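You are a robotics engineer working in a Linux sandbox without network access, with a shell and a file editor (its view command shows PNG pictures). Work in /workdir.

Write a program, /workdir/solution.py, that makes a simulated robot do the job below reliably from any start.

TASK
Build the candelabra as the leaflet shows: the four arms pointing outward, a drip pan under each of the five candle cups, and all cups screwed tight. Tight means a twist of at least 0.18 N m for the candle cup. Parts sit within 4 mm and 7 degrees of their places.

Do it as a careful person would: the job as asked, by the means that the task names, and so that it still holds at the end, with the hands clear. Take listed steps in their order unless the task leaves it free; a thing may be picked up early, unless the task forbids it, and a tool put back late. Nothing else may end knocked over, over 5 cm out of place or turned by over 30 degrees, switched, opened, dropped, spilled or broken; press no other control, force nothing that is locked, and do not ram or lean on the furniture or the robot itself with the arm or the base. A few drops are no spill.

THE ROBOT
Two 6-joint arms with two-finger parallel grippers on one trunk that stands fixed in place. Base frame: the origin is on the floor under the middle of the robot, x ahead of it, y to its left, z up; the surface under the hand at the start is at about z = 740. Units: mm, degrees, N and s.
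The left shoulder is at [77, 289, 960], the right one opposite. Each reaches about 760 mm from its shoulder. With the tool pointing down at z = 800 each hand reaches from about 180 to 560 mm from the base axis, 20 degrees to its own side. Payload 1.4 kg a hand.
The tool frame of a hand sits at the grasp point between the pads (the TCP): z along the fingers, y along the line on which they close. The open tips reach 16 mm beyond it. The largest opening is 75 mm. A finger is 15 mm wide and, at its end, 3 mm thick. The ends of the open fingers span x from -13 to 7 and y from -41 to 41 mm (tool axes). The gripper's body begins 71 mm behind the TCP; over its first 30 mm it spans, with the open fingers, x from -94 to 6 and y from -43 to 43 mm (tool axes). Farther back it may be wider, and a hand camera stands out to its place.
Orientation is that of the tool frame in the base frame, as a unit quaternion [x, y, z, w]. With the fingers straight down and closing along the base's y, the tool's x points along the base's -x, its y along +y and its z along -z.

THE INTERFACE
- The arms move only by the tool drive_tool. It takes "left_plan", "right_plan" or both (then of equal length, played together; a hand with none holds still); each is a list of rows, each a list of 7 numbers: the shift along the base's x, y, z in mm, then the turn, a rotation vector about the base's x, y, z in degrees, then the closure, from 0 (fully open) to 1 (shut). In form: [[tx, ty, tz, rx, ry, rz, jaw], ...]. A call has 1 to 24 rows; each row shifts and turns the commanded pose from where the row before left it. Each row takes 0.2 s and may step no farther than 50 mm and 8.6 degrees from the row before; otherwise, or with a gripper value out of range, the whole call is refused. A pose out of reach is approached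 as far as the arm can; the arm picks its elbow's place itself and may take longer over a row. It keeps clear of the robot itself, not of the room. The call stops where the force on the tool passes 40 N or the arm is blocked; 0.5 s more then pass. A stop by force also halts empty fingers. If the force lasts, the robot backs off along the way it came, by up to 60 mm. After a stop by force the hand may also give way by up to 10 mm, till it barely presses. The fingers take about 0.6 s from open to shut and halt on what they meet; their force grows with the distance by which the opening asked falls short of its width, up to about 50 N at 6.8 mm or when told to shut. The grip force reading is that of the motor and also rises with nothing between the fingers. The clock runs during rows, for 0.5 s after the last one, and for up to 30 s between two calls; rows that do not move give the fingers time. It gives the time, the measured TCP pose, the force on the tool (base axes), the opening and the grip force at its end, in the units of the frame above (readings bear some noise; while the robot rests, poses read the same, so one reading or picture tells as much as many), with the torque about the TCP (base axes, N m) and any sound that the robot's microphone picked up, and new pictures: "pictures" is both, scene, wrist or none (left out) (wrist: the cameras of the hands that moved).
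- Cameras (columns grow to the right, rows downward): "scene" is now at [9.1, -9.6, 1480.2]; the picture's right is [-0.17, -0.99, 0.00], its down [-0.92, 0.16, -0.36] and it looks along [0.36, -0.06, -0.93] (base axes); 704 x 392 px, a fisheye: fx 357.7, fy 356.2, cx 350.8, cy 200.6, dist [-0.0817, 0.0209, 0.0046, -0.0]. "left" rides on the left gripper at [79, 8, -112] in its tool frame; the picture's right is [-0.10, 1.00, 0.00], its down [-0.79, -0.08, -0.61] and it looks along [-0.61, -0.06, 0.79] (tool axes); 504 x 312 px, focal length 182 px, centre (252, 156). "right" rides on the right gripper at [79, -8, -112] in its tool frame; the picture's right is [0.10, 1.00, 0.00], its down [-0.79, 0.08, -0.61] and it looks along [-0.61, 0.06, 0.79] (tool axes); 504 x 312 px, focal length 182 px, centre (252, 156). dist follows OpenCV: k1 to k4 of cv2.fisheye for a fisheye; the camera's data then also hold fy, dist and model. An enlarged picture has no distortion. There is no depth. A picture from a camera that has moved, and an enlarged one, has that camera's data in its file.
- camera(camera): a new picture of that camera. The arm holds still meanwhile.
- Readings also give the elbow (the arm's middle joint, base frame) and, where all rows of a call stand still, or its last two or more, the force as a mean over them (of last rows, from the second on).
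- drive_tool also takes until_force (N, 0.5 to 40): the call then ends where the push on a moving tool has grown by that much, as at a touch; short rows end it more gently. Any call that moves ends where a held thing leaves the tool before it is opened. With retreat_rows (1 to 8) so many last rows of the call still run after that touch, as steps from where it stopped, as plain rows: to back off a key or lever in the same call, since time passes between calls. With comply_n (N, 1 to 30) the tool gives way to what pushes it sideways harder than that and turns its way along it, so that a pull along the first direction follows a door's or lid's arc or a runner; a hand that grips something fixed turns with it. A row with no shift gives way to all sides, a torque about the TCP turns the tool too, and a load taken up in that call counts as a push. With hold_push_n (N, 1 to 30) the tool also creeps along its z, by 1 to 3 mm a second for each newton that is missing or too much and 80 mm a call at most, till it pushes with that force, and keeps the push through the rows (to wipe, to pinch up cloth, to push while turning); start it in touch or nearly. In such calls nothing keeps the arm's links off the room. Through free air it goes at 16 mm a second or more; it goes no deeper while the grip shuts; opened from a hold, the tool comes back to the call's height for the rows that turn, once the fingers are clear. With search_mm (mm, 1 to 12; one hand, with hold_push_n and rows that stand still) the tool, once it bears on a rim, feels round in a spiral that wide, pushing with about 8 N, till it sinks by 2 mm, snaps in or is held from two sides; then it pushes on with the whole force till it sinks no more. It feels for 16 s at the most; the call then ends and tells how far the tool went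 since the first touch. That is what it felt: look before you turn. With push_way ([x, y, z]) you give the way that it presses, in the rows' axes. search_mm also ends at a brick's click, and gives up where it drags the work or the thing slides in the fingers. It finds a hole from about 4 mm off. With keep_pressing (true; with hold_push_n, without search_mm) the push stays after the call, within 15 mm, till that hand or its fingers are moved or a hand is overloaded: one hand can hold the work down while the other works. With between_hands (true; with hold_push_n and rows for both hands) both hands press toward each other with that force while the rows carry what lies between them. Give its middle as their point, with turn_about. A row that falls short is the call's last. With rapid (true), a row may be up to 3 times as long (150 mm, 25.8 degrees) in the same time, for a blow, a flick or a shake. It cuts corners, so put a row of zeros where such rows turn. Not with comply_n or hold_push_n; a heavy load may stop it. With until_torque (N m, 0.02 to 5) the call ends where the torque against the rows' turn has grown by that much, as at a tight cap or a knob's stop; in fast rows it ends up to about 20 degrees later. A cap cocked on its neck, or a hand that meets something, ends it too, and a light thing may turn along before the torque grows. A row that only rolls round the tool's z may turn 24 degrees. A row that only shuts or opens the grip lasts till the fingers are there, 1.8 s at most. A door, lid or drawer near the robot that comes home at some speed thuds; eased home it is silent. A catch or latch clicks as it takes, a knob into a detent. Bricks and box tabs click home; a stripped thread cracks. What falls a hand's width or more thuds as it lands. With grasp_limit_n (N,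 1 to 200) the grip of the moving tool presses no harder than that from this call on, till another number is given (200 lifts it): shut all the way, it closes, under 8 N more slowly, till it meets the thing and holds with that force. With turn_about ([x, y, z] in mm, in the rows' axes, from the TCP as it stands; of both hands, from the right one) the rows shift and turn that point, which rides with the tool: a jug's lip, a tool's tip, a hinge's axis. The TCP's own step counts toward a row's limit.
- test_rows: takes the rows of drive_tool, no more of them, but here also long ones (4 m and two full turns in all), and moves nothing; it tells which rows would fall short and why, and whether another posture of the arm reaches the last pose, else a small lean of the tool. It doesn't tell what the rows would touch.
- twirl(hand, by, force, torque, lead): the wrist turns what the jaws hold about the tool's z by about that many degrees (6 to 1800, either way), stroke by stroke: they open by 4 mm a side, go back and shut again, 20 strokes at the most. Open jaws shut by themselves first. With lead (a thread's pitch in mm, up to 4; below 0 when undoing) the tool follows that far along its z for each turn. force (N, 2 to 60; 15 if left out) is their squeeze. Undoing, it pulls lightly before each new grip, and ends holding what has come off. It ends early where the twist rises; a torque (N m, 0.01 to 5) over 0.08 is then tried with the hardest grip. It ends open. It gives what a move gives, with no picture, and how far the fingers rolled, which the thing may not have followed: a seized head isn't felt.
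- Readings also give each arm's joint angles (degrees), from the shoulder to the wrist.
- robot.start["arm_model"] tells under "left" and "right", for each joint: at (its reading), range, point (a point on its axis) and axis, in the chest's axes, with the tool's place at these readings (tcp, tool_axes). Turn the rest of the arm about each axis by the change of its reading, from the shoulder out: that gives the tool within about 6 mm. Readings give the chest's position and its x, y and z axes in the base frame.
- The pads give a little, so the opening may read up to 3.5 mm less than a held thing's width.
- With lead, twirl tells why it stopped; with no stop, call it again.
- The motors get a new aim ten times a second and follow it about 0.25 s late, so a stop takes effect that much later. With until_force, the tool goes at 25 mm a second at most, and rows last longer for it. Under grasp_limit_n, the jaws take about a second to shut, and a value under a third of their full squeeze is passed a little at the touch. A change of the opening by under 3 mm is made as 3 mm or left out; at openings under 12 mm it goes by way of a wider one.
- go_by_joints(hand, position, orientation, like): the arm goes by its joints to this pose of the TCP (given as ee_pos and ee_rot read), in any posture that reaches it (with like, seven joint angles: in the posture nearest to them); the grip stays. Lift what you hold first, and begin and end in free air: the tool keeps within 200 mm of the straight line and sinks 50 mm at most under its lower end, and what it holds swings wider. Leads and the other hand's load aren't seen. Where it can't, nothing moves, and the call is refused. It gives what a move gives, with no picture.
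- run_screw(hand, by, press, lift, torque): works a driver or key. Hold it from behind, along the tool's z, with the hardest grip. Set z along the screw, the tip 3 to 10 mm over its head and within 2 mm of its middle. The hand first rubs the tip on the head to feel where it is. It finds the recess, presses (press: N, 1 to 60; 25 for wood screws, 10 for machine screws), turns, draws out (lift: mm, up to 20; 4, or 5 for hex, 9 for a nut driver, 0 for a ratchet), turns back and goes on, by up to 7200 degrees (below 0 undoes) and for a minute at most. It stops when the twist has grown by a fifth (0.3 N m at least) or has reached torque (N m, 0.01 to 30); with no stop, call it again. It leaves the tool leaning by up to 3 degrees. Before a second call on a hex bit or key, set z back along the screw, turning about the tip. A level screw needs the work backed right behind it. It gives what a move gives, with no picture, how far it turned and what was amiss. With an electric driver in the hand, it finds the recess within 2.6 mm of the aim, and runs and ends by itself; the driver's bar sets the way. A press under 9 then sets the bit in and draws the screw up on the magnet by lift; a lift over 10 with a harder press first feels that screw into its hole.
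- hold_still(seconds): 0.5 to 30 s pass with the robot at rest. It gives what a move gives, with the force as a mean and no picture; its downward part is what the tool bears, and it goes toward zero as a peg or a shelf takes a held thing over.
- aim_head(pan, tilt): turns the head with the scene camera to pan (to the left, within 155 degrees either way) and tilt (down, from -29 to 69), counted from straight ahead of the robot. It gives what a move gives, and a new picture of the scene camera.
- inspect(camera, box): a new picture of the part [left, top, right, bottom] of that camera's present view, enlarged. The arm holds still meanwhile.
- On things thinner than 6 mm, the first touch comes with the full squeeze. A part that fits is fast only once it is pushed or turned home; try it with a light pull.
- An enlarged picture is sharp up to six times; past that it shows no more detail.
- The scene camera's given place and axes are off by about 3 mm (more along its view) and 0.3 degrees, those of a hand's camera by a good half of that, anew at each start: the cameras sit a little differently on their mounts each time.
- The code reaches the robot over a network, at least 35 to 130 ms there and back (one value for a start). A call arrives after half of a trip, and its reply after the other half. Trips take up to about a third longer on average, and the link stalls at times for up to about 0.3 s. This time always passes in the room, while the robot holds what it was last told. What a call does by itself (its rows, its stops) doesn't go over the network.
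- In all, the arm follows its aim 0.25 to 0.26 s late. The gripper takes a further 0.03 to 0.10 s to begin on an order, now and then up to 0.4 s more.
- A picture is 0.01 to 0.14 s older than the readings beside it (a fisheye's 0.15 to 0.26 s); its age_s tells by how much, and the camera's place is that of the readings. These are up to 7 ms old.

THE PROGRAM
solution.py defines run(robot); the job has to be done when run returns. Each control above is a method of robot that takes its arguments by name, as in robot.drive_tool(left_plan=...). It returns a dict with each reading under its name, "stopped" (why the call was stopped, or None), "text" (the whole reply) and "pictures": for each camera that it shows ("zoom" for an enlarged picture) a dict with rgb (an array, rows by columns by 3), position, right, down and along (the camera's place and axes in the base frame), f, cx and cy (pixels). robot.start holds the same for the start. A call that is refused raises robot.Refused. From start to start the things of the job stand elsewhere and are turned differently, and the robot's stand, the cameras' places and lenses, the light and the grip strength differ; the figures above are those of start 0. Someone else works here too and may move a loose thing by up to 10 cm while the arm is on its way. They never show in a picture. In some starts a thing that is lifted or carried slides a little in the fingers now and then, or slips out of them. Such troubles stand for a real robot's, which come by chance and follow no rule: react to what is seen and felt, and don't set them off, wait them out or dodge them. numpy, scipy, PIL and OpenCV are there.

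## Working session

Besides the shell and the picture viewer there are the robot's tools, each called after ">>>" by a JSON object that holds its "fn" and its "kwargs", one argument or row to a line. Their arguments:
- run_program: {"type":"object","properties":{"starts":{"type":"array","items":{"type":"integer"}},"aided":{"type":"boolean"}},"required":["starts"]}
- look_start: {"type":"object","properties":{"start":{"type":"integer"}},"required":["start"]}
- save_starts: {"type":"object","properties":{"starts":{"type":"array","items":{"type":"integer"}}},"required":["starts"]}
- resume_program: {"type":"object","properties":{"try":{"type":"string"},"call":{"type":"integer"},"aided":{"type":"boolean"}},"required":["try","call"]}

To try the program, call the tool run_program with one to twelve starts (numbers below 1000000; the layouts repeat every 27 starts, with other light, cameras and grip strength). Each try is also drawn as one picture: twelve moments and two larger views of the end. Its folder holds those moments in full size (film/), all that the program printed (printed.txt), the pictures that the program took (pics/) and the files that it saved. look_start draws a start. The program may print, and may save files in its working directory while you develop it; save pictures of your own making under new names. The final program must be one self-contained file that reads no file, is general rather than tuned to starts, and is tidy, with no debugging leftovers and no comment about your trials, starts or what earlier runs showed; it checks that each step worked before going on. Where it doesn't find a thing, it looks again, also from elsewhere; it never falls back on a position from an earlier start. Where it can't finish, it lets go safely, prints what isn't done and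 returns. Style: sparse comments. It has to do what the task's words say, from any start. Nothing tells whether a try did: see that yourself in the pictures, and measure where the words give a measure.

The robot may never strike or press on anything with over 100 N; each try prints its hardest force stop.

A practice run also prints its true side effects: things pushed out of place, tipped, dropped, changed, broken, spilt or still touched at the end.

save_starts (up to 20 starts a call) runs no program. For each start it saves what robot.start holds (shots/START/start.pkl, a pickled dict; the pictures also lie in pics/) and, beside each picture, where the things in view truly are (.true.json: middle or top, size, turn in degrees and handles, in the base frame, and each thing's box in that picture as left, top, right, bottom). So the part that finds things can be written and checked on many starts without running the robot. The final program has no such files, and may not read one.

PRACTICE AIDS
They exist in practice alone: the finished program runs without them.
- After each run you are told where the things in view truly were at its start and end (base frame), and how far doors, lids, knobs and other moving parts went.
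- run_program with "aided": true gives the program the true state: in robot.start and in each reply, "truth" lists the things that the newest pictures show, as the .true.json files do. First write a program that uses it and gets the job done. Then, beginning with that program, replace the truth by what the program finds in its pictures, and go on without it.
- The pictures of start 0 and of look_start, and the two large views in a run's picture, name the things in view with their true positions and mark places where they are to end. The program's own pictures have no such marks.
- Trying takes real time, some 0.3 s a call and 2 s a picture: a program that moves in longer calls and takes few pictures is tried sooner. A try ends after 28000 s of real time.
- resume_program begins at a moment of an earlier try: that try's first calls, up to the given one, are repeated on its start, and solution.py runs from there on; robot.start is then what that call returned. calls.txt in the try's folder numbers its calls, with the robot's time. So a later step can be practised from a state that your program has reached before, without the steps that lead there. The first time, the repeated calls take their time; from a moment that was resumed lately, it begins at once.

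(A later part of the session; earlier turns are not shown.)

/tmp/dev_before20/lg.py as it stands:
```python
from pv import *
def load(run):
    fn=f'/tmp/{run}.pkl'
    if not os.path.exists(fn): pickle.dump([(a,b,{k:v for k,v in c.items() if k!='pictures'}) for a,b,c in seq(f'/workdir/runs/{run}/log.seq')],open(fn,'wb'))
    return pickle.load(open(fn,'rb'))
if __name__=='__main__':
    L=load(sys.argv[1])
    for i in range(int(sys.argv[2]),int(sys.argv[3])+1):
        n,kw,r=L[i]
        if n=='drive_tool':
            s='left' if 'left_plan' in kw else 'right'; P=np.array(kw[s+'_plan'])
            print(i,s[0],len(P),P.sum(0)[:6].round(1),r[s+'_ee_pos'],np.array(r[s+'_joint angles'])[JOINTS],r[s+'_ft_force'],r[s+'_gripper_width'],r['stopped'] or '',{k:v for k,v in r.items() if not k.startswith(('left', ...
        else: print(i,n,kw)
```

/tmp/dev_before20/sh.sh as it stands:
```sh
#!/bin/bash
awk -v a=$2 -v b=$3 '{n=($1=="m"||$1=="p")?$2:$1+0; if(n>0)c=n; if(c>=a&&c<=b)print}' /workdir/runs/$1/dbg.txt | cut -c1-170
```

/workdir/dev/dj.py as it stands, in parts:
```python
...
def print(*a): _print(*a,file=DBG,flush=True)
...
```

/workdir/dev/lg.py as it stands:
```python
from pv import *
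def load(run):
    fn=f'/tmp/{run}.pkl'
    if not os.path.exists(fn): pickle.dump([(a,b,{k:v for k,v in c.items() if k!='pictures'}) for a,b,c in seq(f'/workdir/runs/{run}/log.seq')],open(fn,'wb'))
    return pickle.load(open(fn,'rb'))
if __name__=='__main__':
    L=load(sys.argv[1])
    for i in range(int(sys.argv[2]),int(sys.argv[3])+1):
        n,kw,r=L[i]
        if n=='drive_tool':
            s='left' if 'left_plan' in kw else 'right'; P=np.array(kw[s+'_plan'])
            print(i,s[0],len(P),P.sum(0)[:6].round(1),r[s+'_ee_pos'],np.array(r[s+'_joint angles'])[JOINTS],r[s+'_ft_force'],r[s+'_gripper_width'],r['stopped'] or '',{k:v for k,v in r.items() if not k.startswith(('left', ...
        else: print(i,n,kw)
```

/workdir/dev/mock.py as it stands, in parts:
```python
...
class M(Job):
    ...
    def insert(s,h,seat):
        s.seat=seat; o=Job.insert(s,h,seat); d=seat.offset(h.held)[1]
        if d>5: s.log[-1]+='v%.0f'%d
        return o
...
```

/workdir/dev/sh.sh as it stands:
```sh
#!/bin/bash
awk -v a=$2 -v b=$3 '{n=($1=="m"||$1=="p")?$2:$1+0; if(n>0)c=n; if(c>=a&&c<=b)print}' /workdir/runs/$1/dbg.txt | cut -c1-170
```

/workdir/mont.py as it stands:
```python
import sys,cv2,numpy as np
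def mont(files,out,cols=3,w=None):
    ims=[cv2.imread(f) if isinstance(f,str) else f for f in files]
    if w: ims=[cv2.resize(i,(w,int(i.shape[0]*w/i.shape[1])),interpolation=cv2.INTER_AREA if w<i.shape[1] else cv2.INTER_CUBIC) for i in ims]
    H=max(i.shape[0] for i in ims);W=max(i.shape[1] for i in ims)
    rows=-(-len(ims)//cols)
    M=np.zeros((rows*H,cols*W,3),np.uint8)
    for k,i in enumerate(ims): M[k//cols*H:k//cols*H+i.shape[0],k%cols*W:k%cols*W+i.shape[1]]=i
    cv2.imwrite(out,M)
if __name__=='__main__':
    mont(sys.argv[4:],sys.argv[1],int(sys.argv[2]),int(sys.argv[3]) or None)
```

View /workdir/runs/027_start66/film.png

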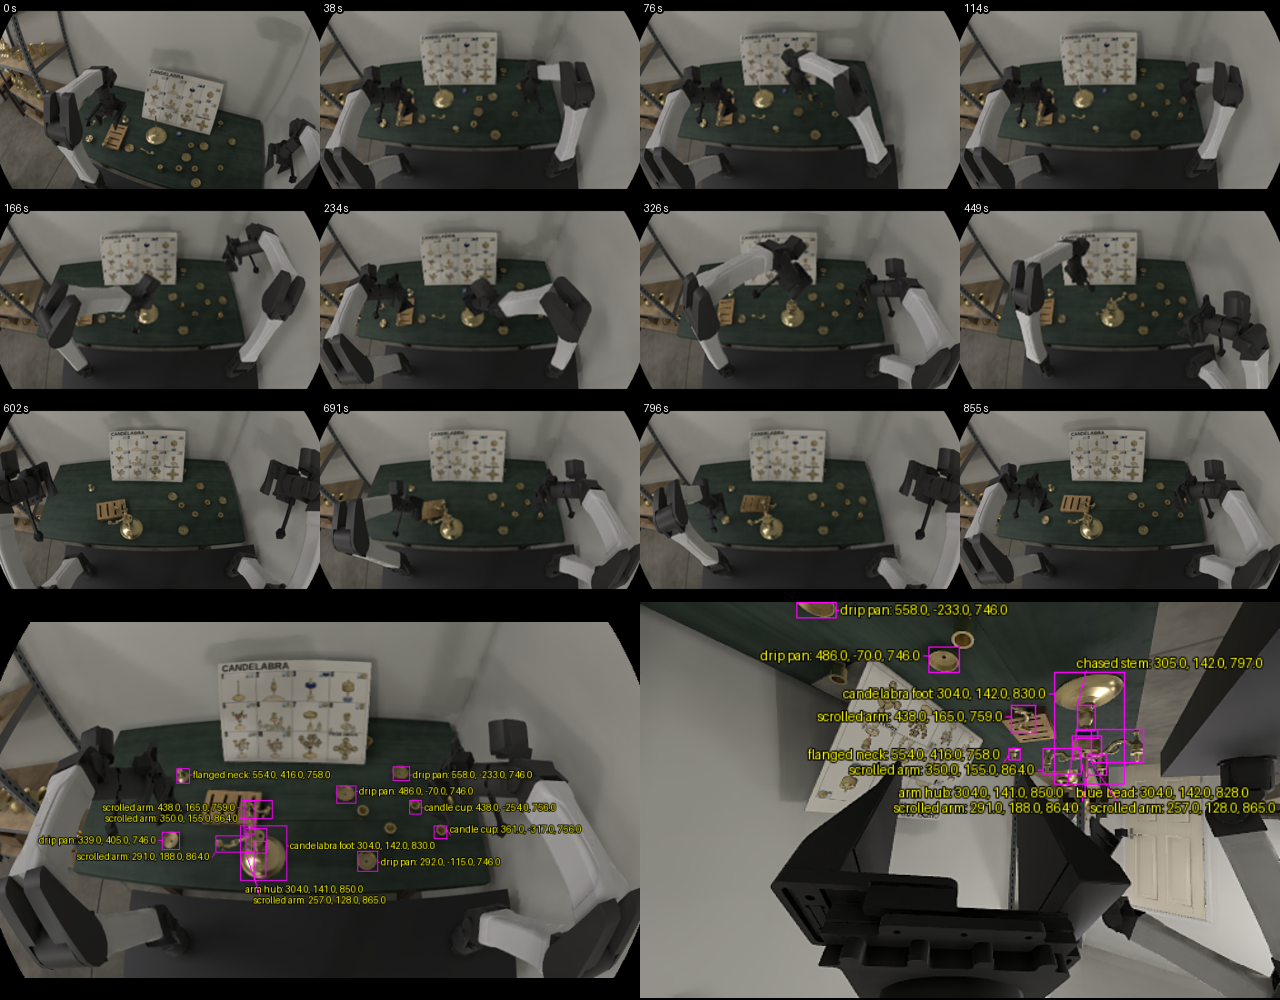

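View /workdir/runs/027_start83/film.png

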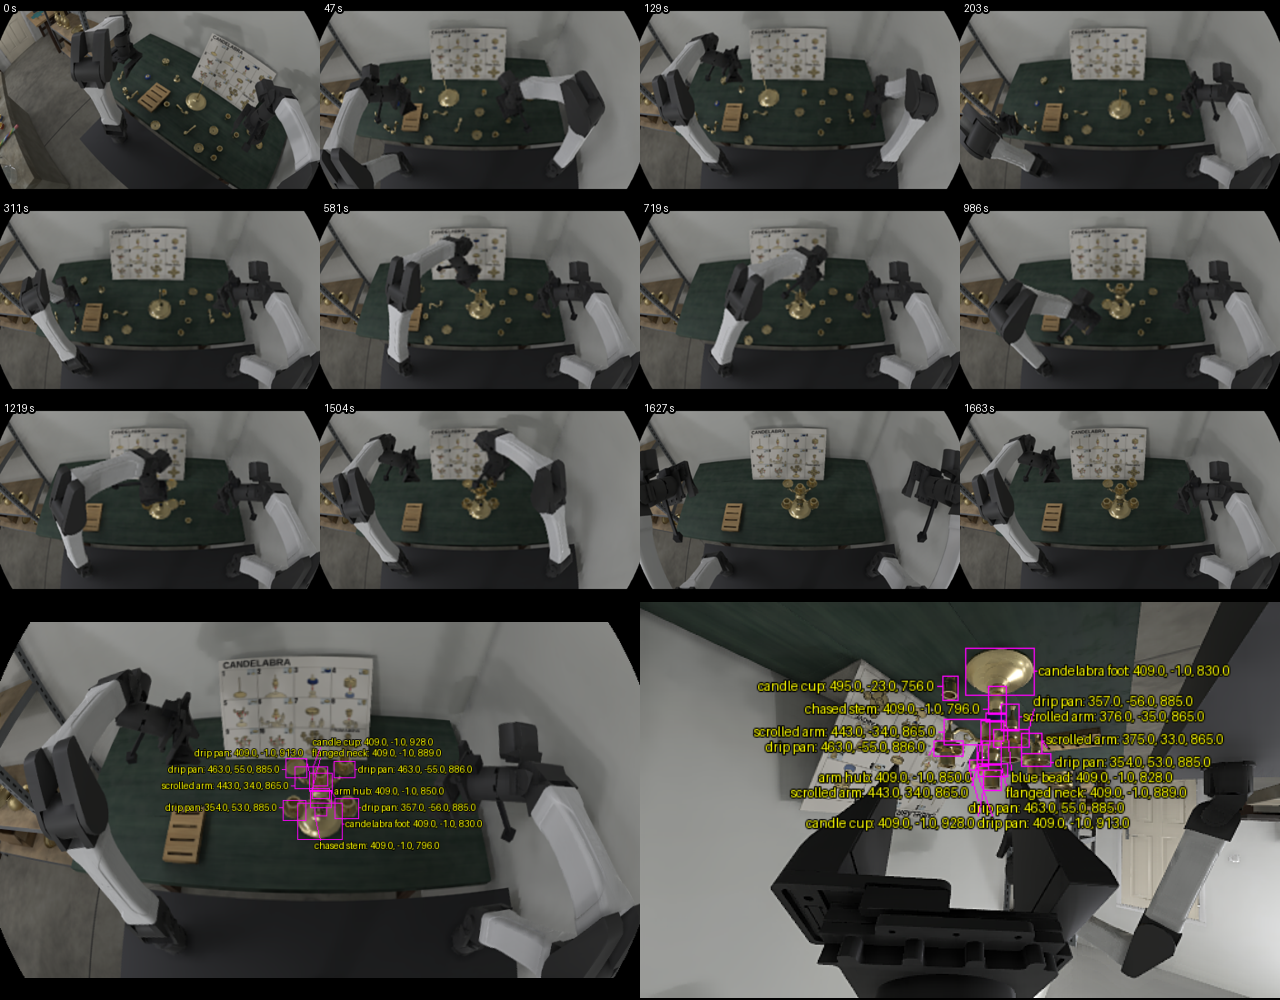

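```bash
cd /workdir/dev; ./sh.sh 027_start66 425 545 | grep -v "m .* scene" | cut -c1-175
```

```text
     p 425 l 1 [395.   55.2 861.6] st [-0.3  1.  -3. ] F [0.4 0.2 0.5] T -0.02 w 6.5 el 86 off [ 0.16 -0.42 -0.28]
     p 426 l 1 [395.   55.5 861.1] st [-0.3  0.9 -4.3] F [ 1.5 -0.7  6. ] T -0.03 w 6.5 el 87 off [ 0.37 -0.29 -0.8 ]
     p 427 l 1 [394.7  55.1 861. ] st [-0.1  0.7 -3.3] F [-1.7 -0.2  3.1] T -0.06 w 6.5 el 87 off [ 0.02 -0.67 -0.86]
427 t491   inserted [ 0.09 -0.9   0.46] [-1.7 -0.2  3.1]
     p 428 l 2 [395.1  55.7 861.6] st [-0.5  0.2 -3.9] F [-0.6 -0.3  0.5] T 0.01 w 23.4 el 86
     p 429 l 4 [394.7  56.5 912. ] st [-0.1 -0.7  0.7] F [-0.1  0.4 -1.7] T 0.02 w 23.4 el 79
     m 430 left arm q0.79 n49 [ 0.05  0.57 -0.48] [-1.23  0.96  0.28] 
     m 430 left arm q0.79 n85 [-0.1   0.42 -0.07] [0.24 0.55 0.35] 
     m 430 left arm q0.77 n76 [0.1  0.25 0.36] [-0.45  0.05  0.23] 
     m 430 left hub q0.86 n57 [ 0.2  -0.01 -0.32] [-0.16 -0.17  0.19] 
     m 430 left foot q0.87 n28 [-0.45  0.11  0.08] [0.1  0.26 0.07] 
     m 431 right arm q0.78 n77 [ 0.21 -0.03 -0.01] [-0.65  0.13 -0.31] 
     m 431 right arm q0.80 n76 [-0.34 -0.05 -0.07] [-0.23 -0.22  0.02] 
     m 431 right arm q0.78 n88 [ 0.23 -0.94  0.09] [0.31 0.2  0.08] 
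     m 431 right hub q0.89 n56 [-0.18  1.38 -0.43] [-0.26 -0.25  0.08] 
     m 431 right foot q0.86 n29 [-0.22  0.01 -0.23] [0.03 0.16 0.  ] 
431 t495   measure [0.51 0.4  1.73] [ 0.09 -0.51  0.39] sd [0.31 0.39 0.31] F [-0.1  0.4 -1.7] w 23.4
431 t495 TAKE arm [330. 434. 767.] 1.00 left lean 20 head -28 cost 12.6 open 32
     travel left [286. 442. 845.]
     p 433 l 40 [286.7 439.7 849.8] st [-0.6  0.7 -4. ] F [ 0.4 -0.6  1.1] T 0.02 w 32.4 el 131
     p 434 l 1 [284.6 441.6 842.7] st [ 0.8  0.7 -1.8] F [0.8 0.  0.1] T 0.03 w 32.4 el 132
     m 435 left arm q0.68 n57 [-3.09 -1.73  7.22] [ 1.08  0.39 -0.22] 
     m 435 left rack q0.93 n187 [-0.03  0.7  -0.87] [ 0.75 -0.14 -0.35] 
     p 436 l 4 [291.6 432.9 808.5] st [ 0.9  1.2 -3.5] F [-0.6  0.8  0.8] T -0.01 w 32.4 el 137
     m 437 left arm q0.75 n74 [-0.38 -0.82  0.43] [-0.01  0.27 -0.28] 
     p 438 l 4 [295.4 431.4 787.8] st [ 0.4  1.8 -2.5] F [-1.3  0.8  1.6] T 0.02 w 32.4 el 138
     p 439 l 2 [295.7 431.4 787.9] st [ 0.1  1.8 -2.6] F [0.  0.5 0.2] T 0.08 w 15.5 el 138
439 t510   width 15.5 16 [0.  0.5 0.2]
     p 440 l 7 [281.9 437.1 848.6] st [ 3.   1.8 -1. ] F [ 0.5  0.4 -2.9] T 0.04 w 15.5 el 132
     m 441 left arm q0.41 n32 [ 1.01 -0.82  1.66] [ 1.18 -0.33 -1.66] BAD
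     better arm [19.13 16.85]
     m 441 left arm q0.70 n78 [-0.01  0.    0.01] [-0.  0. -0.] 
441 t512 INSERT arm [357.  23. 839.]
     travel left [297. -28. 933.]
     p 443 l 44 [299.1 -33.4 933.9] st [ 0.5  6.7 -2. ] F [-1.4 -3.2  2. ] T -0.06 w 15.5 el 89 off [ -6.67 -15.02  56.09]
     p 444 l 1 [298.5 -32.1 933. ] st [-1.3 10.5 -2.5] F [-0.7 -4.   1.6] T -0.11 w 15.5 el 90 off [ -7.78 -14.12  54.21]
     p 445 l 1 [297.9 -31.  933.3] st [-2.5 13.1 -3.3] F [-0.2 -5.   1.7] T -0.2 w 15.5 el 90 off [ -8.79 -12.82  54.26]
     m 446 left arm q0.32 n37 [-1.67 -0.54  0.09] [-0.47 -2.5   0.27] BAD
     better arm [17.58 14.57]
     m 446 left arm q0.68 n52 [ 0.26 -0.1  -0.08] [ 0.05  0.1  -0.33] 
     m 447 right foot+ q0.38 n111 [-0.67  0.94 -0.11] [0.24 0.01 0.31] BAD
     m 448 left foot+ q0.57 n161 [ 1.02  3.11 -0.17] [0.24 0.8  5.93] 
     m 449 left arm q0.70 n60 [-3.59 -5.41  2.67] [0.8  2.34 8.95] 
     m 449 left arm q0.23 n18 [ 2.42  2.15 -1.8 ] [-0.79  2.53  3.12] BAD
     m 449 left hub q0.59 n59 [-0.33  0.57  1.11] [0.12 1.39 1.22] 
     m 449 left foot q0.95 n15 [ 0.09  0.12 -0.07] [-0.06  0.01 -0.01] 
     p 450 l 7 [298.6 -28.6 912.5] st [13.3 17.4 -5. ] F [-7.1 -5.1  5.7] T -0.05 w 15.5 el 82 off [-17.7   -6.49  28.28]
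     p 451 l 3 [312.9 -27.2 906.4] st [14.5 20.1 -1. ] F [-4.6 -6.   2.1] T 0.02 w 15.5 el 82 off [-2.78 -2.77 25.18]
     p 452 l 1 [313.3 -26.2 908. ] st [15.2 21.8  1.2] F [-5.  -5.1 -1.1] T -0.03 w 15.5 el 83 off [-0.83 -1.93 28.19]
     m 453 left arm q0.30 n22 [ 2.45  0.05 -2.22] [-1.98  2.93 -1.92] BAD
     better arm [28.16 24.92]
     m 453 left arm q0.67 n39 [-0.04  0.04 -0.01] [-0.05 -0.02  0.14] 
     m 454 left arm q0.72 n29 [-0.44  0.28 -0.13] [-0.5   0.05  0.72] 
     m 454 left arm q0.59 n59 [ 0.92 -4.2   1.15] [1.09 0.62 3.76] 
     m 454 left arm q0.40 n6 [ 0.    0.04 -1.5 ] [ 0.51  0.92 -0.55] BAD
     m 454 left hub q0.28 n11 [-0.27 -0.17 -0.4 ] [0.03 0.4  0.02] BAD
     m 454 left foot q0.28 n6 [ 0.48  0.91 -0.12] [ 0.35 -0.3   0.18] BAD
     m 455 right arm q0.54 n52 [ 5.55 -2.34 -0.29] [ 3.    2.25 -9.42] BAD
     m 455 right arm q0.20 n15 [0.99 1.06 0.32] [-0.42  0.7  -0.75] BAD
     m 455 right arm q0.16 n15 [-3.41 -2.3   0.42] [-1.35  0.94 -6.54] BAD
     m 455 right hub q0.12 n7 [-0.42 -0.42 -0.22] [ 0.08 -0.07 -0.  ] BAD
     m 455 right foot q0.18 n5 [ 0.41  0.1  -0.01] [-0.04  0.19 -0.01] BAD
456 t530   measure [ 6.91 54.8  24.26] [ 4.63  5.29 54.78] sd [1.77 1.45 1.34] F [-5.  -5.1 -1.1] w 15.5
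     p 457 l 7 [317.9 -21.5 916. ] st [14.1 18.9 -8.2] F [-8.9 -4.2  1.6] T 0.02 w 15.5 el 68 off [ 4.    1.96 38.19]
     p 458 l 3 [316.7 -24.6 906.3] st [ 13.5  19.4 -10.7] F [-4.4 -8.5  5.3] T -0.11 w 15.5 el 69 off [ 0.97 -0.84 26.88]
     p 459 l 1 [316.4 -25.  904.2] st [ 13.4  20.1 -10.3] F [-5.  -6.9  4.8] T -0.1 w 15.5 el 69 off [ 0.47 -1.14 24.7 ]
     p 460 l 1 [315.7 -24.7 902. ] st [13.9 20.3 -9.7] F [-4.5 -6.7  4.4] T -0.07 w 15.5 el 70 off [-0.31 -0.91 22.24]
     p 461 l 1 [315.2 -23.9 899.1] st [14.6 19.9 -8.5] F [-4.3 -5.6  1.8] T -0.09 w 15.7 el 70 off [-0.93  0.07 19.44]
     p 462 l 1 [317.6 -22.7 896.1] st [12.7 18.6 -7.3] F [-4.1 -9.6  5.4] T -0.13 w 15.7 el 71 off [ 2.15  1.71 17.79]
     m 463 left arm q0.31 n14 [-1.65 -1.15 -0.52] [ 0.06 -0.62 -1.06] BAD
     m 463 left arm q0.56 n51 [-1.85 -4.01  1.18] [0.59 0.31 6.52] BAD
     m 463 left arm q0.29 n7 [3.72 3.27 3.22] [-1.71 -0.91  4.32] BAD
     m 463 left hub q0.31 n6 [1.37 1.77 1.19] [ 0.11 -0.18  0.19] BAD
     m 463 left foot q0.46 n28 [3.68 3.33 2.27] [ 1.27 -0.98  0.3 ] BAD
     m 464 right arm q0.19 n18 [-0.19  0.05  3.03] [ 1.38 -0.07  0.52] BAD
     m 464 right arm q0.20 n7 [-2.39 -2.34 -0.32] [-0.36 -0.37  4.07] BAD
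     m 464 right arm q0.13 n7 [-0.58  0.28  0.98] [-0.74 -0.7  -0.88] BAD
     m 464 right hub q0.12 n7 [ 1.19 -0.08 -0.05] [-0.02 -0.02 -0.38] BAD
     m 464 right foot q0.11 n3 [0.13 0.03 0.  ] [-0.02  0.1  -0.01] BAD
465 t538   measure None [-1.33 -0.32 18.26] sd [2.47 2.38 2.38] F [-4.1 -9.6  5.4] w 15.7
     p 466 l 1 [326.2 -21.8 891.5] st [ 6.8 19.5 -7. ] F [-4.2 -6.2  2.3] T -0.12 w 15.5 el 72 off [ 6.43 -0.45 14.57]
     p 467 l 2 [331.7 -14.2 908.3] st [ 1.2 11.9 -0.4] F [ 0.6 -2.  -2.2] T -0.11 w 15.5 el 68 off [13.01  8.4  34.23]
     p 468 l 2 [325.4 -16.3 911.8] st [-2.6  7.1 -1.9] F [ 1.5 -0.2 -0.8] T -0.08 w 15.5 el 68 off [ 5.17  5.46 34.81]
     m 469 left arm q0.32 n19 [-3.75 -2.11  3.09] [-1.24 -0.87 -0.9 ] BAD
     better arm None
     m 469 left arm q0.32 n19 [-3.75 -2.11  3.09] [-1.24 -0.87 -0.9 ] BAD
     m 470 right arm q0.25 n27 [-0.48  0.21 -0.44] [-0.41  1.54  0.81] BAD
     better arm [35.8 32.2]
     m 470 right arm q0.85 n76 [  1.39 -10.02   1.56] [4.1  0.61 0.23] 
     m 471 left arm q0.65 n31 [-2.51 -1.02  1.25] [ 2.55  1.66 -0.19] 
     m 471 left arm q0.30 n25 [-3.95 -3.01 -1.44] [-0.21  0.16  4.58] BAD
     m 471 left arm q0.19 n3 [ 0.02  1.73 -0.32] [-0.18  0.57  0.54] BAD
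     m 471 left hub q0.34 n8 [-0.3   1.46 -0.19] [ 0.02 -0.17 -0.48] BAD
     m 471 left foot q0.83 n20 [-0.33  3.73  1.02] [ 0.94 -0.01  0.3 ] 
     m 472 right arm q0.89 n58 [ 0.29 -0.7   0.16] [ 0.84  0.16 -0.51] 
     m 472 right arm q0.24 n13 [-3.34 -4.34 -0.16] [-0.27  0.33  7.17] BAD
     m 472 right arm q0.14 n12 [-0.93 -1.91 -1.27] [ 1.76  1.37 -2.85] BAD
     m 472 right hub q0.13 n7 [-0.22 -0.35 -0.17] [ 0.01 -0.01 -0.34] BAD
     m 472 right foot q0.10 n2 [-0.07 -0.02  0.  ] [ 0.   -0.01  0.  ] BAD
473 t541   measure [26.2  66.73 30.17] [26.28 -5.89 66.44] sd [0.76 1.   0.41] F [ 1.5 -0.2 -0.8] w 15.5
     p 474 l 9 [337.6 -35.4 921.8] st [-17.3  23.  -16. ] F [ 5.4 -4.5 12.3] T -0.54 w 15.5 el 62 off [ 17.91 -21.08  38.27]
   STOP 475 drive_tool stopped in row 4 (left hand): the force on the tool changed by as much as was asked; the commanded pose now lies on the row's line, as far along as
     p 475 l 6 [338.9 -38.9 925.1] st [0. 0. 0.] F [-1.6  0.6  9.6] T -0.14 w 15.5 el 62 off [ 19.33 -25.94  40.64]
     p 476 l 1 [337.8 -37.7 923.2] st [-8.6 10.4  0.3] F [ 3.3 -4.2 11.3] T -0.54 w 15.5 el 61 off [ 18.54 -23.73  39.79]
     p 477 l 1 [337.6 -36.5 921.9] st [-17.3  20.1  -0.1] F [ 5.1 -6.8 13.2] T -0.88 w 15.5 el 61 off [ 18.39 -22.09  38.97]
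     p 478 l 1 [326.3 -26.5 919.2] st [-14.8  20.4   1.4] F [ 9.3 -8.7 17.8] T -1.03 w 15.5 el 64 off [ 5.   -9.38 36.78]
     p 479 l 1 [326.3 -26.3 918.9] st [0. 0. 0.] F [ 9.3 -9.2 17.3] T -1.01 w 15.5 el 64 off [ 4.97 -9.06 36.6 ]
     m 480 left arm q0.60 n32 [-0.3  -0.43  1.2 ] [-1.72 -1.32  0.08] 
     m 480 left arm q0.30 n20 [-4.36 -2.09 -0.52] [-0.02 -2.36  5.97] BAD
     m 480 left arm q0.59 n4 [-1.21 -0.03 -0.61] [ 0.62 -0.76  1.04] 
     m 480 left hub q0.92 n3 [-0.52  0.94  0.11] [ 0.07  0.02 -0.22] BAD
     m 480 left foot q0.23 n8 [ 1.91 -0.68 -0.13] [-0.65 -1.1  -0.96] BAD
     m 481 right arm q0.38 n19 [1.91 2.06 5.92] [ 2.28 -2.08  0.94] BAD
     m 481 right arm q0.17 n8 [ 0.07 -0.19  1.41] [1.3  1.12 0.33] BAD
     m 481 right arm q0.21 n17 [-0.39  0.21  0.7 ] [ 1.03 -0.68 -0.57] BAD
     m 481 right hub q0.13 n7 [ 0.37  0.   -0.14] [ 0.02 -0.05 -0.47] BAD
     m 481 right foot q0.23 n4 [ 1.07  0.18 -0.  ] [-0.01  0.09 -0.28] BAD
482 t550   measure [11.45 37.54  5.44] [ 6.73 -9.78 37.41] sd [1.11 1.18 1.77] F [ 9.3 -9.2 17.3] w 15.5
     p 483 l 1 [327.4 -26.2 918.9] st [-0.2  0.1 -0.7] F [  9.2 -10.1  20.1] T -1.01 w 15.5 el 64 off [ 6.84 -9.77 37.12]
     p 484 l 1 [327.6 -26.2 919. ] st [-0.4  0.1 -0. ] F [ 5.3 -8.  16.5] T -0.92 w 15.5 el 64 off [ 7.05 -9.72 37.28]
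     p 485 l 2 [327.6 -25.8 917.4] st [-5.   6.6 -5.8] F [ 8.8 -8.8 22.4] T -1.17 w 15.5 el 64 off [ 6.72 -8.88 35.84]
     m 486 left arm q0.58 n39 [-0.33 -0.02  1.03] [-1.24  0.26  0.38] BAD
     better arm [14.4   9.53]
     m 486 left arm q0.76 n45 [-0.02  0.02  0.26] [ 0.04 -0.02  0.  ] 
     m 487 left arm q0.75 n33 [-0.21  0.2   0.43] [-0.17  0.06 -0.1 ] 
     m 487 left arm q0.29 n19 [-2.18 -1.05 -0.1 ] [-1.9   0.59  2.28] BAD
     m 487 left arm q0.60 n4 [ 0.11  0.54 -0.1 ] [ 0.38 -0.32  0.72] 
     m 487 left hub q0.89 n3 [-1.06  1.45  0.2 ] [ 0.06 -0.   -0.25] BAD
     m 487 left foot q0.26 n8 [ 1.96  0.16 -0.44] [-0.32 -1.12 -1.8 ] BAD
     m 488 right arm q0.78 n32 [2.09 0.15 0.84] [ 0.91 -1.04 -1.32] 
     m 488 right arm q0.18 n11 [0.8  0.29 0.88] [ 0.95  1.16 -0.81] BAD
     m 488 right arm q0.22 n19 [-0.53  0.78  1.99] [-2.65 -0.82 -0.08] BAD
     m 488 right hub q0.13 n7 [-0.24 -0.26 -0.11] [ 0.07  0.05 -0.01] BAD
     m 488 right foot q0.23 n3 [0.65 0.09 0.  ] [-0.01  0.08 -0.49] BAD
489 t553   measure [10.37 50.33 11.65] [10.53 -2.96 50.21] sd [0.73 0.76 0.5 ] F [ 8.8 -8.8 22.4] w 15.5
   STOP 490 drive_tool stopped in row 3 (left hand): the force on the tool passed its limit at 44 N (the readings are from after the stop); the commanded pose is now the 
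     p 490 l 3 [332.2 -31.6 926. ] st [0. 0. 0.] F [ 0.4 -0.1 10.9] T -0.22 w 15.5 el 65 off [ 11.99 -10.77  53.6 ]
   STOP 491 drive_tool stopped in row 3 (left hand): the force on the tool changed by as much as was asked; the commanded pose now lies on the row's line, as far along as
     p 491 l 6 [333.5 -33.7 930.3] st [0. 0. 0.] F [ 2.8 -2.   4.7] T -0.13 w 15.5 el 64 off [ 11.69 -13.06  55.6 ]
     p 492 l 1 [333.8 -30.5 931.8] st [-3.9  4.5 -2.8] F [ 4.4 -4.   9.8] T -0.35 w 15.7 el 59 off [ 11.59 -10.87  55.44]
     CIRCLE
     p 493 l 17 [334.4 -30.  933. ] st [0. 0. 0.] F [ 3.9 -2.9 12.4] T -0.45 w 15.5 el 59 off [ 11.42 -10.84  55.22]
     m 494 left arm q0.76 n34 [-0.25  0.05 -0.  ] [-0.62  0.64 -0.35] 
     m 494 left arm q0.31 n19 [-1.83  2.    1.1 ] [ 0.05  1.06 -1.9 ] BAD
     m 494 left arm q0.00 n0 [0. 0. 0.] [0. 0. 0.] BAD
     m 494 left hub q0.00 n0 [0. 0. 0.] [0. 0. 0.] BAD
     m 494 left foot q0.28 n6 [-2.38  2.85  1.08] [ 1.27  0.91 -0.12] BAD
     m 495 right arm q0.83 n43 [-1.67 -1.05 -1.44] [ 0.45 -0.45 -0.2 ] 
     m 495 right arm q0.21 n14 [-1.04  0.05  1.15] [ 1.57  0.25 -0.33] BAD
     m 495 right arm q0.26 n22 [-2.19 -0.13  2.1 ] [-2.92 -1.07 -2.55] BAD
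     m 495 right hub q0.14 n7 [-0.81 -0.89 -0.26] [0.03 0.01 0.71] BAD
     m 495 right foot q0.33 n5 [-0.45 -0.07  0.  ] [ 0.02 -0.15  0.24] BAD
496 t558   measure None [  9.1  -12.81  53.77] sd [1.19 0.94 0.4 ] F [ 3.9 -2.9 12.4] w 15.5
     p 497 l 1 [331.  -33.5 933.1] st [ 1.2  1.4 -1. ] F [ 2.2 -2.4 11.9] T -0.43 w 15.5 el 59 off [  7.7  -14.29  53.47]
     p 498 l 2 [330.1 -33.6 929.9] st [  2.2   1.4 -13.4] F [ 8.5 -2.3 28.5] T -0.76 w 15.5 el 60 off [  6.19 -14.49  49.47]
   STOP 499 drive_tool stopped in row 4 (left hand): the force on the tool passed its limit at 46 N (the readings are from after the stop); the commanded pose is now the 
     p 499 l 4 [332.8 -36.8 937.3] st [0. 0. 0.] F [ 1.4  0.7 12.6] T -0.3 w 15.5 el 58 off [  6.97 -18.65  54.06]
     m 500 left arm q0.74 n41 [0.04 0.36 0.96] [-0.38  0.74 -0.36] 
     m 501 left arm q0.77 n35 [0.15 0.17 0.97] [ 0.    0.11 -0.61] 
     m 501 left arm q0.29 n17 [-0.81  0.41  0.45] [-0.93  0.59  1.52] BAD
     m 501 left arm q0.00 n0 [0. 0. 0.] [0. 0. 0.] BAD
     m 501 left hub q0.00 n0 [0. 0. 0.] [0. 0. 0.] BAD
     m 501 left foot q0.26 n5 [-3.74  3.26  1.3 ] [1.17 1.15 0.37] BAD
     m 502 right arm q0.83 n41 [1.31 1.05 0.31] [ 0.43 -0.4   0.22] 
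     m 502 right arm q0.20 n13 [-0.33  0.2   0.96] [-0.04  0.84  1.23] BAD
     m 502 right arm q0.31 n26 [-3.02  1.99  3.74] [-5.26 -1.39 -3.27] BAD
     m 502 right hub q0.14 n7 [-1.17 -1.11 -0.24] [-0.    0.02  0.38] BAD
     m 502 right foot q0.40 n5 [-2.11 -0.33  0.  ] [ 0.04 -0.29  0.8 ] BAD
503 t562   measure None [  8.26 -17.92  54.58] sd [1.64 1.24 0.47] F [ 1.4  0.7 12.6] w 15.5
   STOP 504 drive_tool stopped in row 5 (left hand): the force on the tool passed its limit at 41 N (the readings are from after the stop); the commanded pose is now the 
     p 504 l 5 [331.7 -37.9 938.4] st [0. 0. 0.] F [ 1.   1.2 11.6] T -0.27 w 15.5 el 58 off [  6.5  -20.93  54.66]
     m 505 left arm q0.75 n43 [-0.03  0.01  0.62] [-0.05  0.47 -0.87] 
     m 506 left arm q0.74 n34 [-0.06  0.11  0.31] [-0.13  0.43 -0.47] 
     m 506 left arm q0.32 n17 [ 0.52  1.   -0.3 ] [ 1.3  -1.04 -2.23] BAD
     m 506 left arm q0.00 n0 [0. 0. 0.] [0. 0. 0.] BAD
     m 506 left hub q0.00 n0 [0. 0. 0.] [0. 0. 0.] BAD
     m 506 left foot q0.34 n6 [-2.47  2.39  0.14] [0.76 0.8  0.5 ] BAD
     m 507 right arm q0.83 n44 [-0.05  0.82 -0.3 ] [ 0.43 -0.07  0.24] 
     m 507 right arm q0.16 n10 [ 0.41  0.53 -1.05] [-1.29 -0.93 -0.62] BAD
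     m 507 right arm q0.31 n24 [-5.75 -2.06  4.34] [ -5.19  -3.56 -10.17] BAD
     m 507 right hub q0.14 n6 [-0.66  0.25  0.01] [ 0.05  0.11 -1.21] BAD
     m 507 right foot q0.41 n7 [ 0.56  0.11 -0.  ] [-0.    0.04 -0.21] BAD
508 t565   measure None [  6.37 -20.94  54.47] sd [1.74 1.29 0.47] F [ 1.   1.2 11.6] w 15.5
     p 509 l 5 [329.1 -35.8 928.6] st [ -4.1  15.2 -18.7] F [ 8.3 -4.2 33.7] T -1.12 w 15.5 el 58 off [  3.68 -18.75  44.96]
     m 510 left arm q0.73 n41 [-0.    0.16  0.75] [-0.21  0.61 -0.58] 
     m 511 left arm q0.73 n33 [0.12 0.13 0.62] [ 0.13  0.18 -0.65] 
     m 511 left arm q0.38 n17 [1.42 2.53 1.08] [ 1.36 -0.29 -1.67] BAD
     m 511 left arm q0.00 n0 [0. 0. 0.] [0. 0. 0.] BAD
     m 511 left hub q0.00 n0 [0. 0. 0.] [0. 0. 0.] BAD
     m 511 left foot q0.22 n4 [0.1  1.54 0.45] [ 0.51 -0.02 -0.13] BAD
     m 512 right arm q0.35 n17 [1.48 0.53 1.74] [ 0.07 -0.44 -0.39] BAD
     m 512 right arm q0.16 n8 [ 3.19  3.42 -0.35] [ 0.18 -0.33 -5.91] BAD
     m 512 right arm q0.30 n26 [-6.48 -2.65  4.28] [ -3.65  -4.37 -10.72] BAD
     m 512 right hub q0.14 n7 [-1.77  0.41  0.14] [0.05 0.06 0.08] BAD
     m 512 right foot q0.33 n5 [ 0.21 -0.    0.  ] [ 0.01 -0.03 -0.08] BAD
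513 t568   measure None [  3.52 -18.91  44.78] sd [1.76 1.44 0.97] F [ 8.3 -4.2 33.7] w 15.5
513 t568   inserted [18.86 44.94  6.63] [ 8.3 -4.2 33.7]
513 t568 TROUBLE the arm would not go on ['advance', 'mount', 'insert', 'insert']
     p 514 l 2 [329.2 -35.9 928.3] st [0. 0. 0.] F [11.8 -8.4 34.6] T -1.1 w 15.5 el 58
514 t570 PUT arm
     travel left [451. 193. 835.]
     p 516 l 36 [439.2 207.9 811.4] st [ 10.5 -14.3  24.1] F [ 0.9 -0.2  3.3] T -0.03 w 15.7 el 74
     p 517 l 4 [450.5 199.5 826.8] st [ 10.9 -21.2  32.6] F [ 1.4  0.  -1.9] T -0.02 w 15.5 el 79
517 t580 TROUBLE in recover a hand did not get to its place ['recover', 'empty', 'put_down', 'put_down', 'travel', 'travel']
     p 518 l 2 [450.8 198.1 845.5] st [ 10.5 -19.8  33.8] F [ 1.1  0.1 -1.8] T -0.03 w 15.5 el 78
518 t581 PUT arm
     travel left [382. 174. 835.]
     p 519 l 3 [385.1 176.2 838.1] st [  7.1 -22.1  31. ] F [-1.6 -0.8  0.3] T -0.02 w 15.5 el 84
     p 520 l 1 [380.5 172.  834.8] st [  8.3 -20.1  31.4] F [ 2.   0.3 -2.3] T 0.02 w 15.5 el 85
     m 521 left arm q0.46 n24 [-1.1   0.57  0.1 ] [-1.09  2.18  1.64] BAD
     better arm [18.61 15.09]
     m 521 left arm q0.68 n28 [-0.11  0.15  0.62] [ 0.11 -0.17  0.48] 
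     p 522 l 7 [374.6 165.8 798.4] st [ 15.6 -12.5  19. ] F [3.  3.  9.1] T 0.01 w 15.5 el 92
   STOP 523 drive_tool stopped in row 3 (left hand): the force on the tool changed by as much as was asked; the commanded pose now lies on the row's line, as far along as
     p 523 l 3 [371.  160.9 799.8] st [0. 0. 0.] F [-1.4  0.3  1.5] T -0.01 w 15.7 el 92
     p 524 l 1 [371.7 162.1 799.7] st [ 1.4  1.7 -1.6] F [ 1.7 -0.2  1.3] T -0.02 w 15.7 el 92
     p 525 l 1 [372.4 163.5 799.2] st [ 2.4  2.6 -2.8] F [-1.7 -0.3  2.6] T 0.01 w 15.7 el 92
     p 526 l 1 [372.4 163.7 798.7] st [ 3.7  3.7 -4.1] F [1.6 0.  5.8] T -0.01 w 15.7 el 92
     p 527 l 1 [370.8 161.4 799.4] st [ 1.5  2.3 -1.8] F [2.  1.2 3.1] T -0.03 w 15.7 el 94
     p 528 l 2 [372.4 164.4 796.3] st [-0.2 -0.7  1.3] F [-1.2  0.1  0.1] T -0.02 w 31.7 el 94
     p 529 l 4 [373.9 163.7 844.2] st [-1.8  0.   3.3] F [ 0.5  0.2 -0.5] T 0.02 w 31.7 el 91
     m 530 left arm q0.30 n22 [3.58 8.59 1.28] [ 0.61  0.6  -0.19] BAD
530 t592 TROUBLE in recover the arm did not stay where it was put ['recover', 'empty', 'put_down', 'put_down', 'stand']
     post left [-128.  323.  410.]
     p 531 l 20 [ 242.6  351.9 1150.4] st [-4.4  0.2  2.9] F [-0.1  0.2 -0.6] T 0.03 w 74.5 el 94
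     post right [-128. -381.  410.]
     p 532 r 17 [ 242.5 -354.6 1149.7] st [-3.2  2.9 -1. ] F [ 0.1 -0.3  1.1] T 0.03 w 74.5 el 95
541 t602 stock [('cup', 431, -259, 757, 1.0), ('cup', 413, -116, 757, 1.0), ('cup', 353, -322, 757, 1.0), ('rack', 398, 253, 749, 1.0), ('cup', 362, -182, 756, 1.0), ('cu
541 t602 TAKE arm [378. 187. 766.] 1.00 left lean 5 head -17 cost 16.8 open 32
     travel left [372. 159. 843.]
     post right [ -45. -256.  245.]
     p 542 r 12 [ 319.8 -226.5  983.2] st [0.1 2.7 0.7] F [ 0.3 -0.8  1.3] T 0.03 w 74.5 el 128
   STOP 543 drive_tool stopped in row 21 (left hand): the force on the tool passed its limit at 49 N (the readings are from after the stop); the commanded pose is now the
     p 543 l 22 [384.1 180.2 888.2] st [0. 0. 0.] F [-1.   1.3  5.6] T 0.0 w 32.0 el 90
543 t619   width 32.0 16 [-1.   1.3  5.6]
543 t619 TROUBLE a move was stopped ['advance', 'pick', 'take', 'take', 'travel', 'travel', 'run_along']
     post left [-128.  323.  410.]
     p 544 l 17 [ 237.9  350.4 1147.1] st [2.1 1.5 3. ] F [-0.5  0.1  0.8] T -0.01 w 74.5 el 94
     post right [-128. -381.  410.]
     p 545 r 12 [ 241.8 -350.5 1149.6] st [-1.7  1.   1.1] F [-0.4 -1.  -1.4] T 0.08 w 74.5 el 94
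```

```bash
cd /workdir/dev; python3 - <<'E'
import sys; sys.path.insert(0,'/workdir/dev')
from lg import *
L=load('027_start66')
for i in (435,437,441,446,447,448,454,470,521): print(i,[(t['name'][-8:],t['centre'],t['yaw'],t.get('tilt')) for t in L[i][2].get('truth',[]) if 'scrolled' in t['name'] or 'foot' in t['name'] or 'rack' in t['name']])
E
cd /workdir/runs/027_start66; python3 /workdir/mont.py /tmp/a.png 3 460 v0435.jpg v0437.jpg v0441.jpg v0446.jpg v0447.jpg v0448.jpg v0455.jpg v0470.jpg v0521.jpg; cat /workdir/dev/parts.py
```

```text
435 [('bra foot', [372.0, 36.0, 830.0], -56.0, 0), ('lled arm', [342.0, 72.0, 865.0], 131.0, 1), ('lled arm', [410.0, 68.0, 864.0], 41.0, 1), ('lled arm', [332.0, 436.0, 773.0], -178.0, 0), ('lled arm', [405.0, 0.0, 865.0], -49.0, 1)]
437 [('bra foot', [372.0, 36.0, 830.0], -56.0, 0), ('lled arm', [342.0, 72.0, 865.0], 131.0, 1), ('lled arm', [410.0, 68.0, 864.0], 41.0, 1), ('lled arm', [332.0, 436.0, 773.0], -178.0, 0), ('lled arm', [405.0, 0.0, 865.0], -49.0, 1)]
441 [('bra foot', [372.0, 36.0, 830.0], -56.0, 0), ('lled arm', [342.0, 72.0, 865.0], 131.0, 1), ('lled arm', [410.0, 68.0, 864.0], 41.0, 1), ('lled arm', [314.0, 443.0, 826.0], -178.0, 18), ('lled arm', [405.0, 0.0, 865.0], -49.0, 1)]
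446 [('bra foot', [372.0, 36.0, 830.0], -56.0, 0), ('lled arm', [334.0, 64.0, 867.0], 145.0, 3), ('lled arm', [401.0, 76.0, 863.0], 55.0, 4), ('lled arm', [331.0, -13.0, 926.0], -146.0, 15), ('lled arm', [413.0, 9.0, 863.0], -35.0, 4)]
447 [('bra foot', [372.0, 36.0, 830.0], -56.0, 0), ('lled arm', [334.0, 64.0, 867.0], 144.0, 3), ('lled arm', [401.0, 75.0, 863.0], 55.0, 4), ('lled arm', [331.0, -13.0, 926.0], -146.0, 15), ('lled arm', [413.0, 9.0, 863.0], -36.0, 4)]
448 [('bra foot', [372.0, 36.0, 830.0], -56.0, 0), ('lled arm', [334.0, 64.0, 867.0], 144.0, 3), ('lled arm', [401.0, 75.0, 863.0], 55.0, 4), ('lled arm', [331.0, -13.0, 926.0], -146.0, 15), ('lled arm', [413.0, 9.0, 863.0], -36.0, 4)]
454 [('bra foot', [379.0, 41.0, 830.0], -55.0, 0), ('lled arm', [336.0, 61.0, 867.0], 156.0, 2), ('lled arm', [399.0, 85.0, 865.0], 66.0, 3), ('lled arm', [345.0, -8.0, 907.0], -147.0, 24), ('lled arm', [423.0, 21.0, 863.0], -25.0, 4)]
470 [('bra foot', [379.0, 41.0, 830.0], -55.0, 0), ('lled arm', [333.0, 54.0, 867.0], 165.0, 2), ('lled arm', [392.0, 88.0, 864.0], 75.0, 3), ('lled arm', [358.0, 2.0, 912.0], -145.0, 30), ('lled arm', [426.0, 29.0, 863.0], -15.0, 3)]
521 [('bra foot', [304.0, 142.0, 830.0], -55.0, 0), ('lled arm', [258.0, 125.0, 865.0], -161.0, 1), ('lled arm', [288.0, 187.0, 864.0], 109.0, 1), ('lled arm', [390.0, 202.0, 812.0], -102.0, 14), ('lled arm', [349.0, 157.0, 865.0], 19.0, 1)]


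PROFILES = {
    "foot": [(0, 0), (57.9, 0), (57.9, 4.5), (54.5, 7.4), (46.4, 14), (30, 18), (16.3, 23.4), (10.6, 28.1), (13, 29.1),
             (13.9, 34), (2.82, 34), (2.82, 178.6), (1.95, 180), (0, 180)],
    "stem": [(4.5, 0), (12, 0), (12, 3), (8.4, 5.5), (14, 13.4), (15.2, 17.1), (14.6, 21), (13.6, 26.5), (8.5, 36.3),
             (8.8, 38), (10.9, 41.9), (11, 45), (3.3, 45), (3.3, 1.2), (4.5, 0)],
    "bead": [(4, 0), (10, 0), (16.2, 3.3), (17.5, 5.3), (17.5, 12.7), (16.2, 14.7), (10, 18), (3.3, 18), (3.3, 0.9), (4, 0)],
    "hub": [(3.3, 0), (22.7, 0), (22.9, 2.5), (23.15, 4.3), (23.15, 21.7), (22.9, 23.5), (22.7, 26), (3.3, 26), (3.3, 0)],
    "neck": [(4.5, 0), (19.5, 0), (19.5, 2.9), (9.5, 7.6), (9.2, 10.6), (11.1, 16.5), (10.7, 19), (7.1, 28.5), (9, 33),
             (9, 36), (3.3, 36), (3.3, 1), (4.5, 0)],
    "pan": [(4.5, 0), (13.5, 0), (22.9, 4), (24, 12.7), (22.1, 12.7), (20.7, 4.7), (3.4, 4.7), (3.4, 0.8), (4.5, 0)],
    "cup": [(0, 11), (3.2, 11), (3.2, 1.2), (4.1, 0), (9, 0), (9, 2.7), (8, 5.6), (12.9, 13.3), (13, 28.2), (14.3, 30.7),
            (14.5, 33), (10.7, 33), (10.1, 15.4), (0, 15.4)],
}
SOCKET, STUD = 14.4, 62.3
FINIAL = [(0, 0), (2.9, 0), (4.1, 4), (2.1, 9.1), (3, 16.8), (7.9, 25.9), (8, 33.8), (7, 36.4), (8.5, 40), (2.86, 40),
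          (2.86, 50.5), (2, 52), (0, 52)]
SCROLL = [(9, 28), (16.9, 27.4), (22.4, 23.2), (29.4, 15.7), (39.2, 13.7), (47.6, 14.4), (57, 22.8)]
CURL = [(18.4, 27.8), (26.2, 32.2), (33.5, 30.7), (37.2, 27), (36, 22.5), (33.2, 21.5)]
# Sections of a finger in tool axes: z, front x, back x, inner and outer y from the pad.
FINGER = np.array([(-66, 6.3, -93, 4.2, 26), (-51, 6.3, -82, 4.2, 23), (-39, 6.3, -59.3, 3.5, 18.4), (-24, 6.6, -44.4, 2.4, 11.3),
                   (-9, 6.2, -25.7, 0.5, 6.8), (7, 6.2, -12.1, 0, 4.2), (14.4, 6, -4.5, 0, 2.8), (16, 5, -3, 0, 2.5)])


def finger(side):
    rings = np.array([[(a, side * o, z), (b, side * o, z), (b, side * i, z), (a, side * i, z)] for z, a, b, i, o in FINGER[2:-1]])
    shape = Shape([np.concatenate([rings, rings[-1:].mean(1, keepdims=True).repeat(4, 1)])[:, ::side]], crease=60)
    shape.half[:] = 0
    return shape


def make_shapes():
    extra = {"bead": [lathe([(10.02, 17.9), (10, 18), (9, 18)])],
             "hub": [pocket(4.22, 4.22, 26, 3, SOCKET * i, SOCKET * j) for i, j in ((1, 0), (0, 1), (-1, 0), (0, -1))]}
    shapes = {kind: turned(profile, extra.get(kind, ())) for kind, profile in PROFILES.items()}
    peg = prism([(0, 0, 0), (2.9, 2.9, 0), (4, 4, 1.5), (4, 4, 24), (0, 0, 24)])
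    shapes["arm"] = Shape([lathe(FINIAL, STUD, 32), peg, block(6.3, 4, 24, 31.4, 2.5), tube(SCROLL, 3.6), tube(CURL, 1.8, 12)])
    shapes["rack"] = Shape([block(50, 80, 0, 18), *(pocket(37.5, 4.5, 18, 3, 0, y) for y in (-60, -20, 20, 60))])
    shapes["rack"].cloud = np.vstack([shapes["rack"].cloud, np.mgrid[-48:49:4, -78:79:4, 18:19].reshape(3, -1).T])
    return shapes


SHAPES = make_shapes()
```

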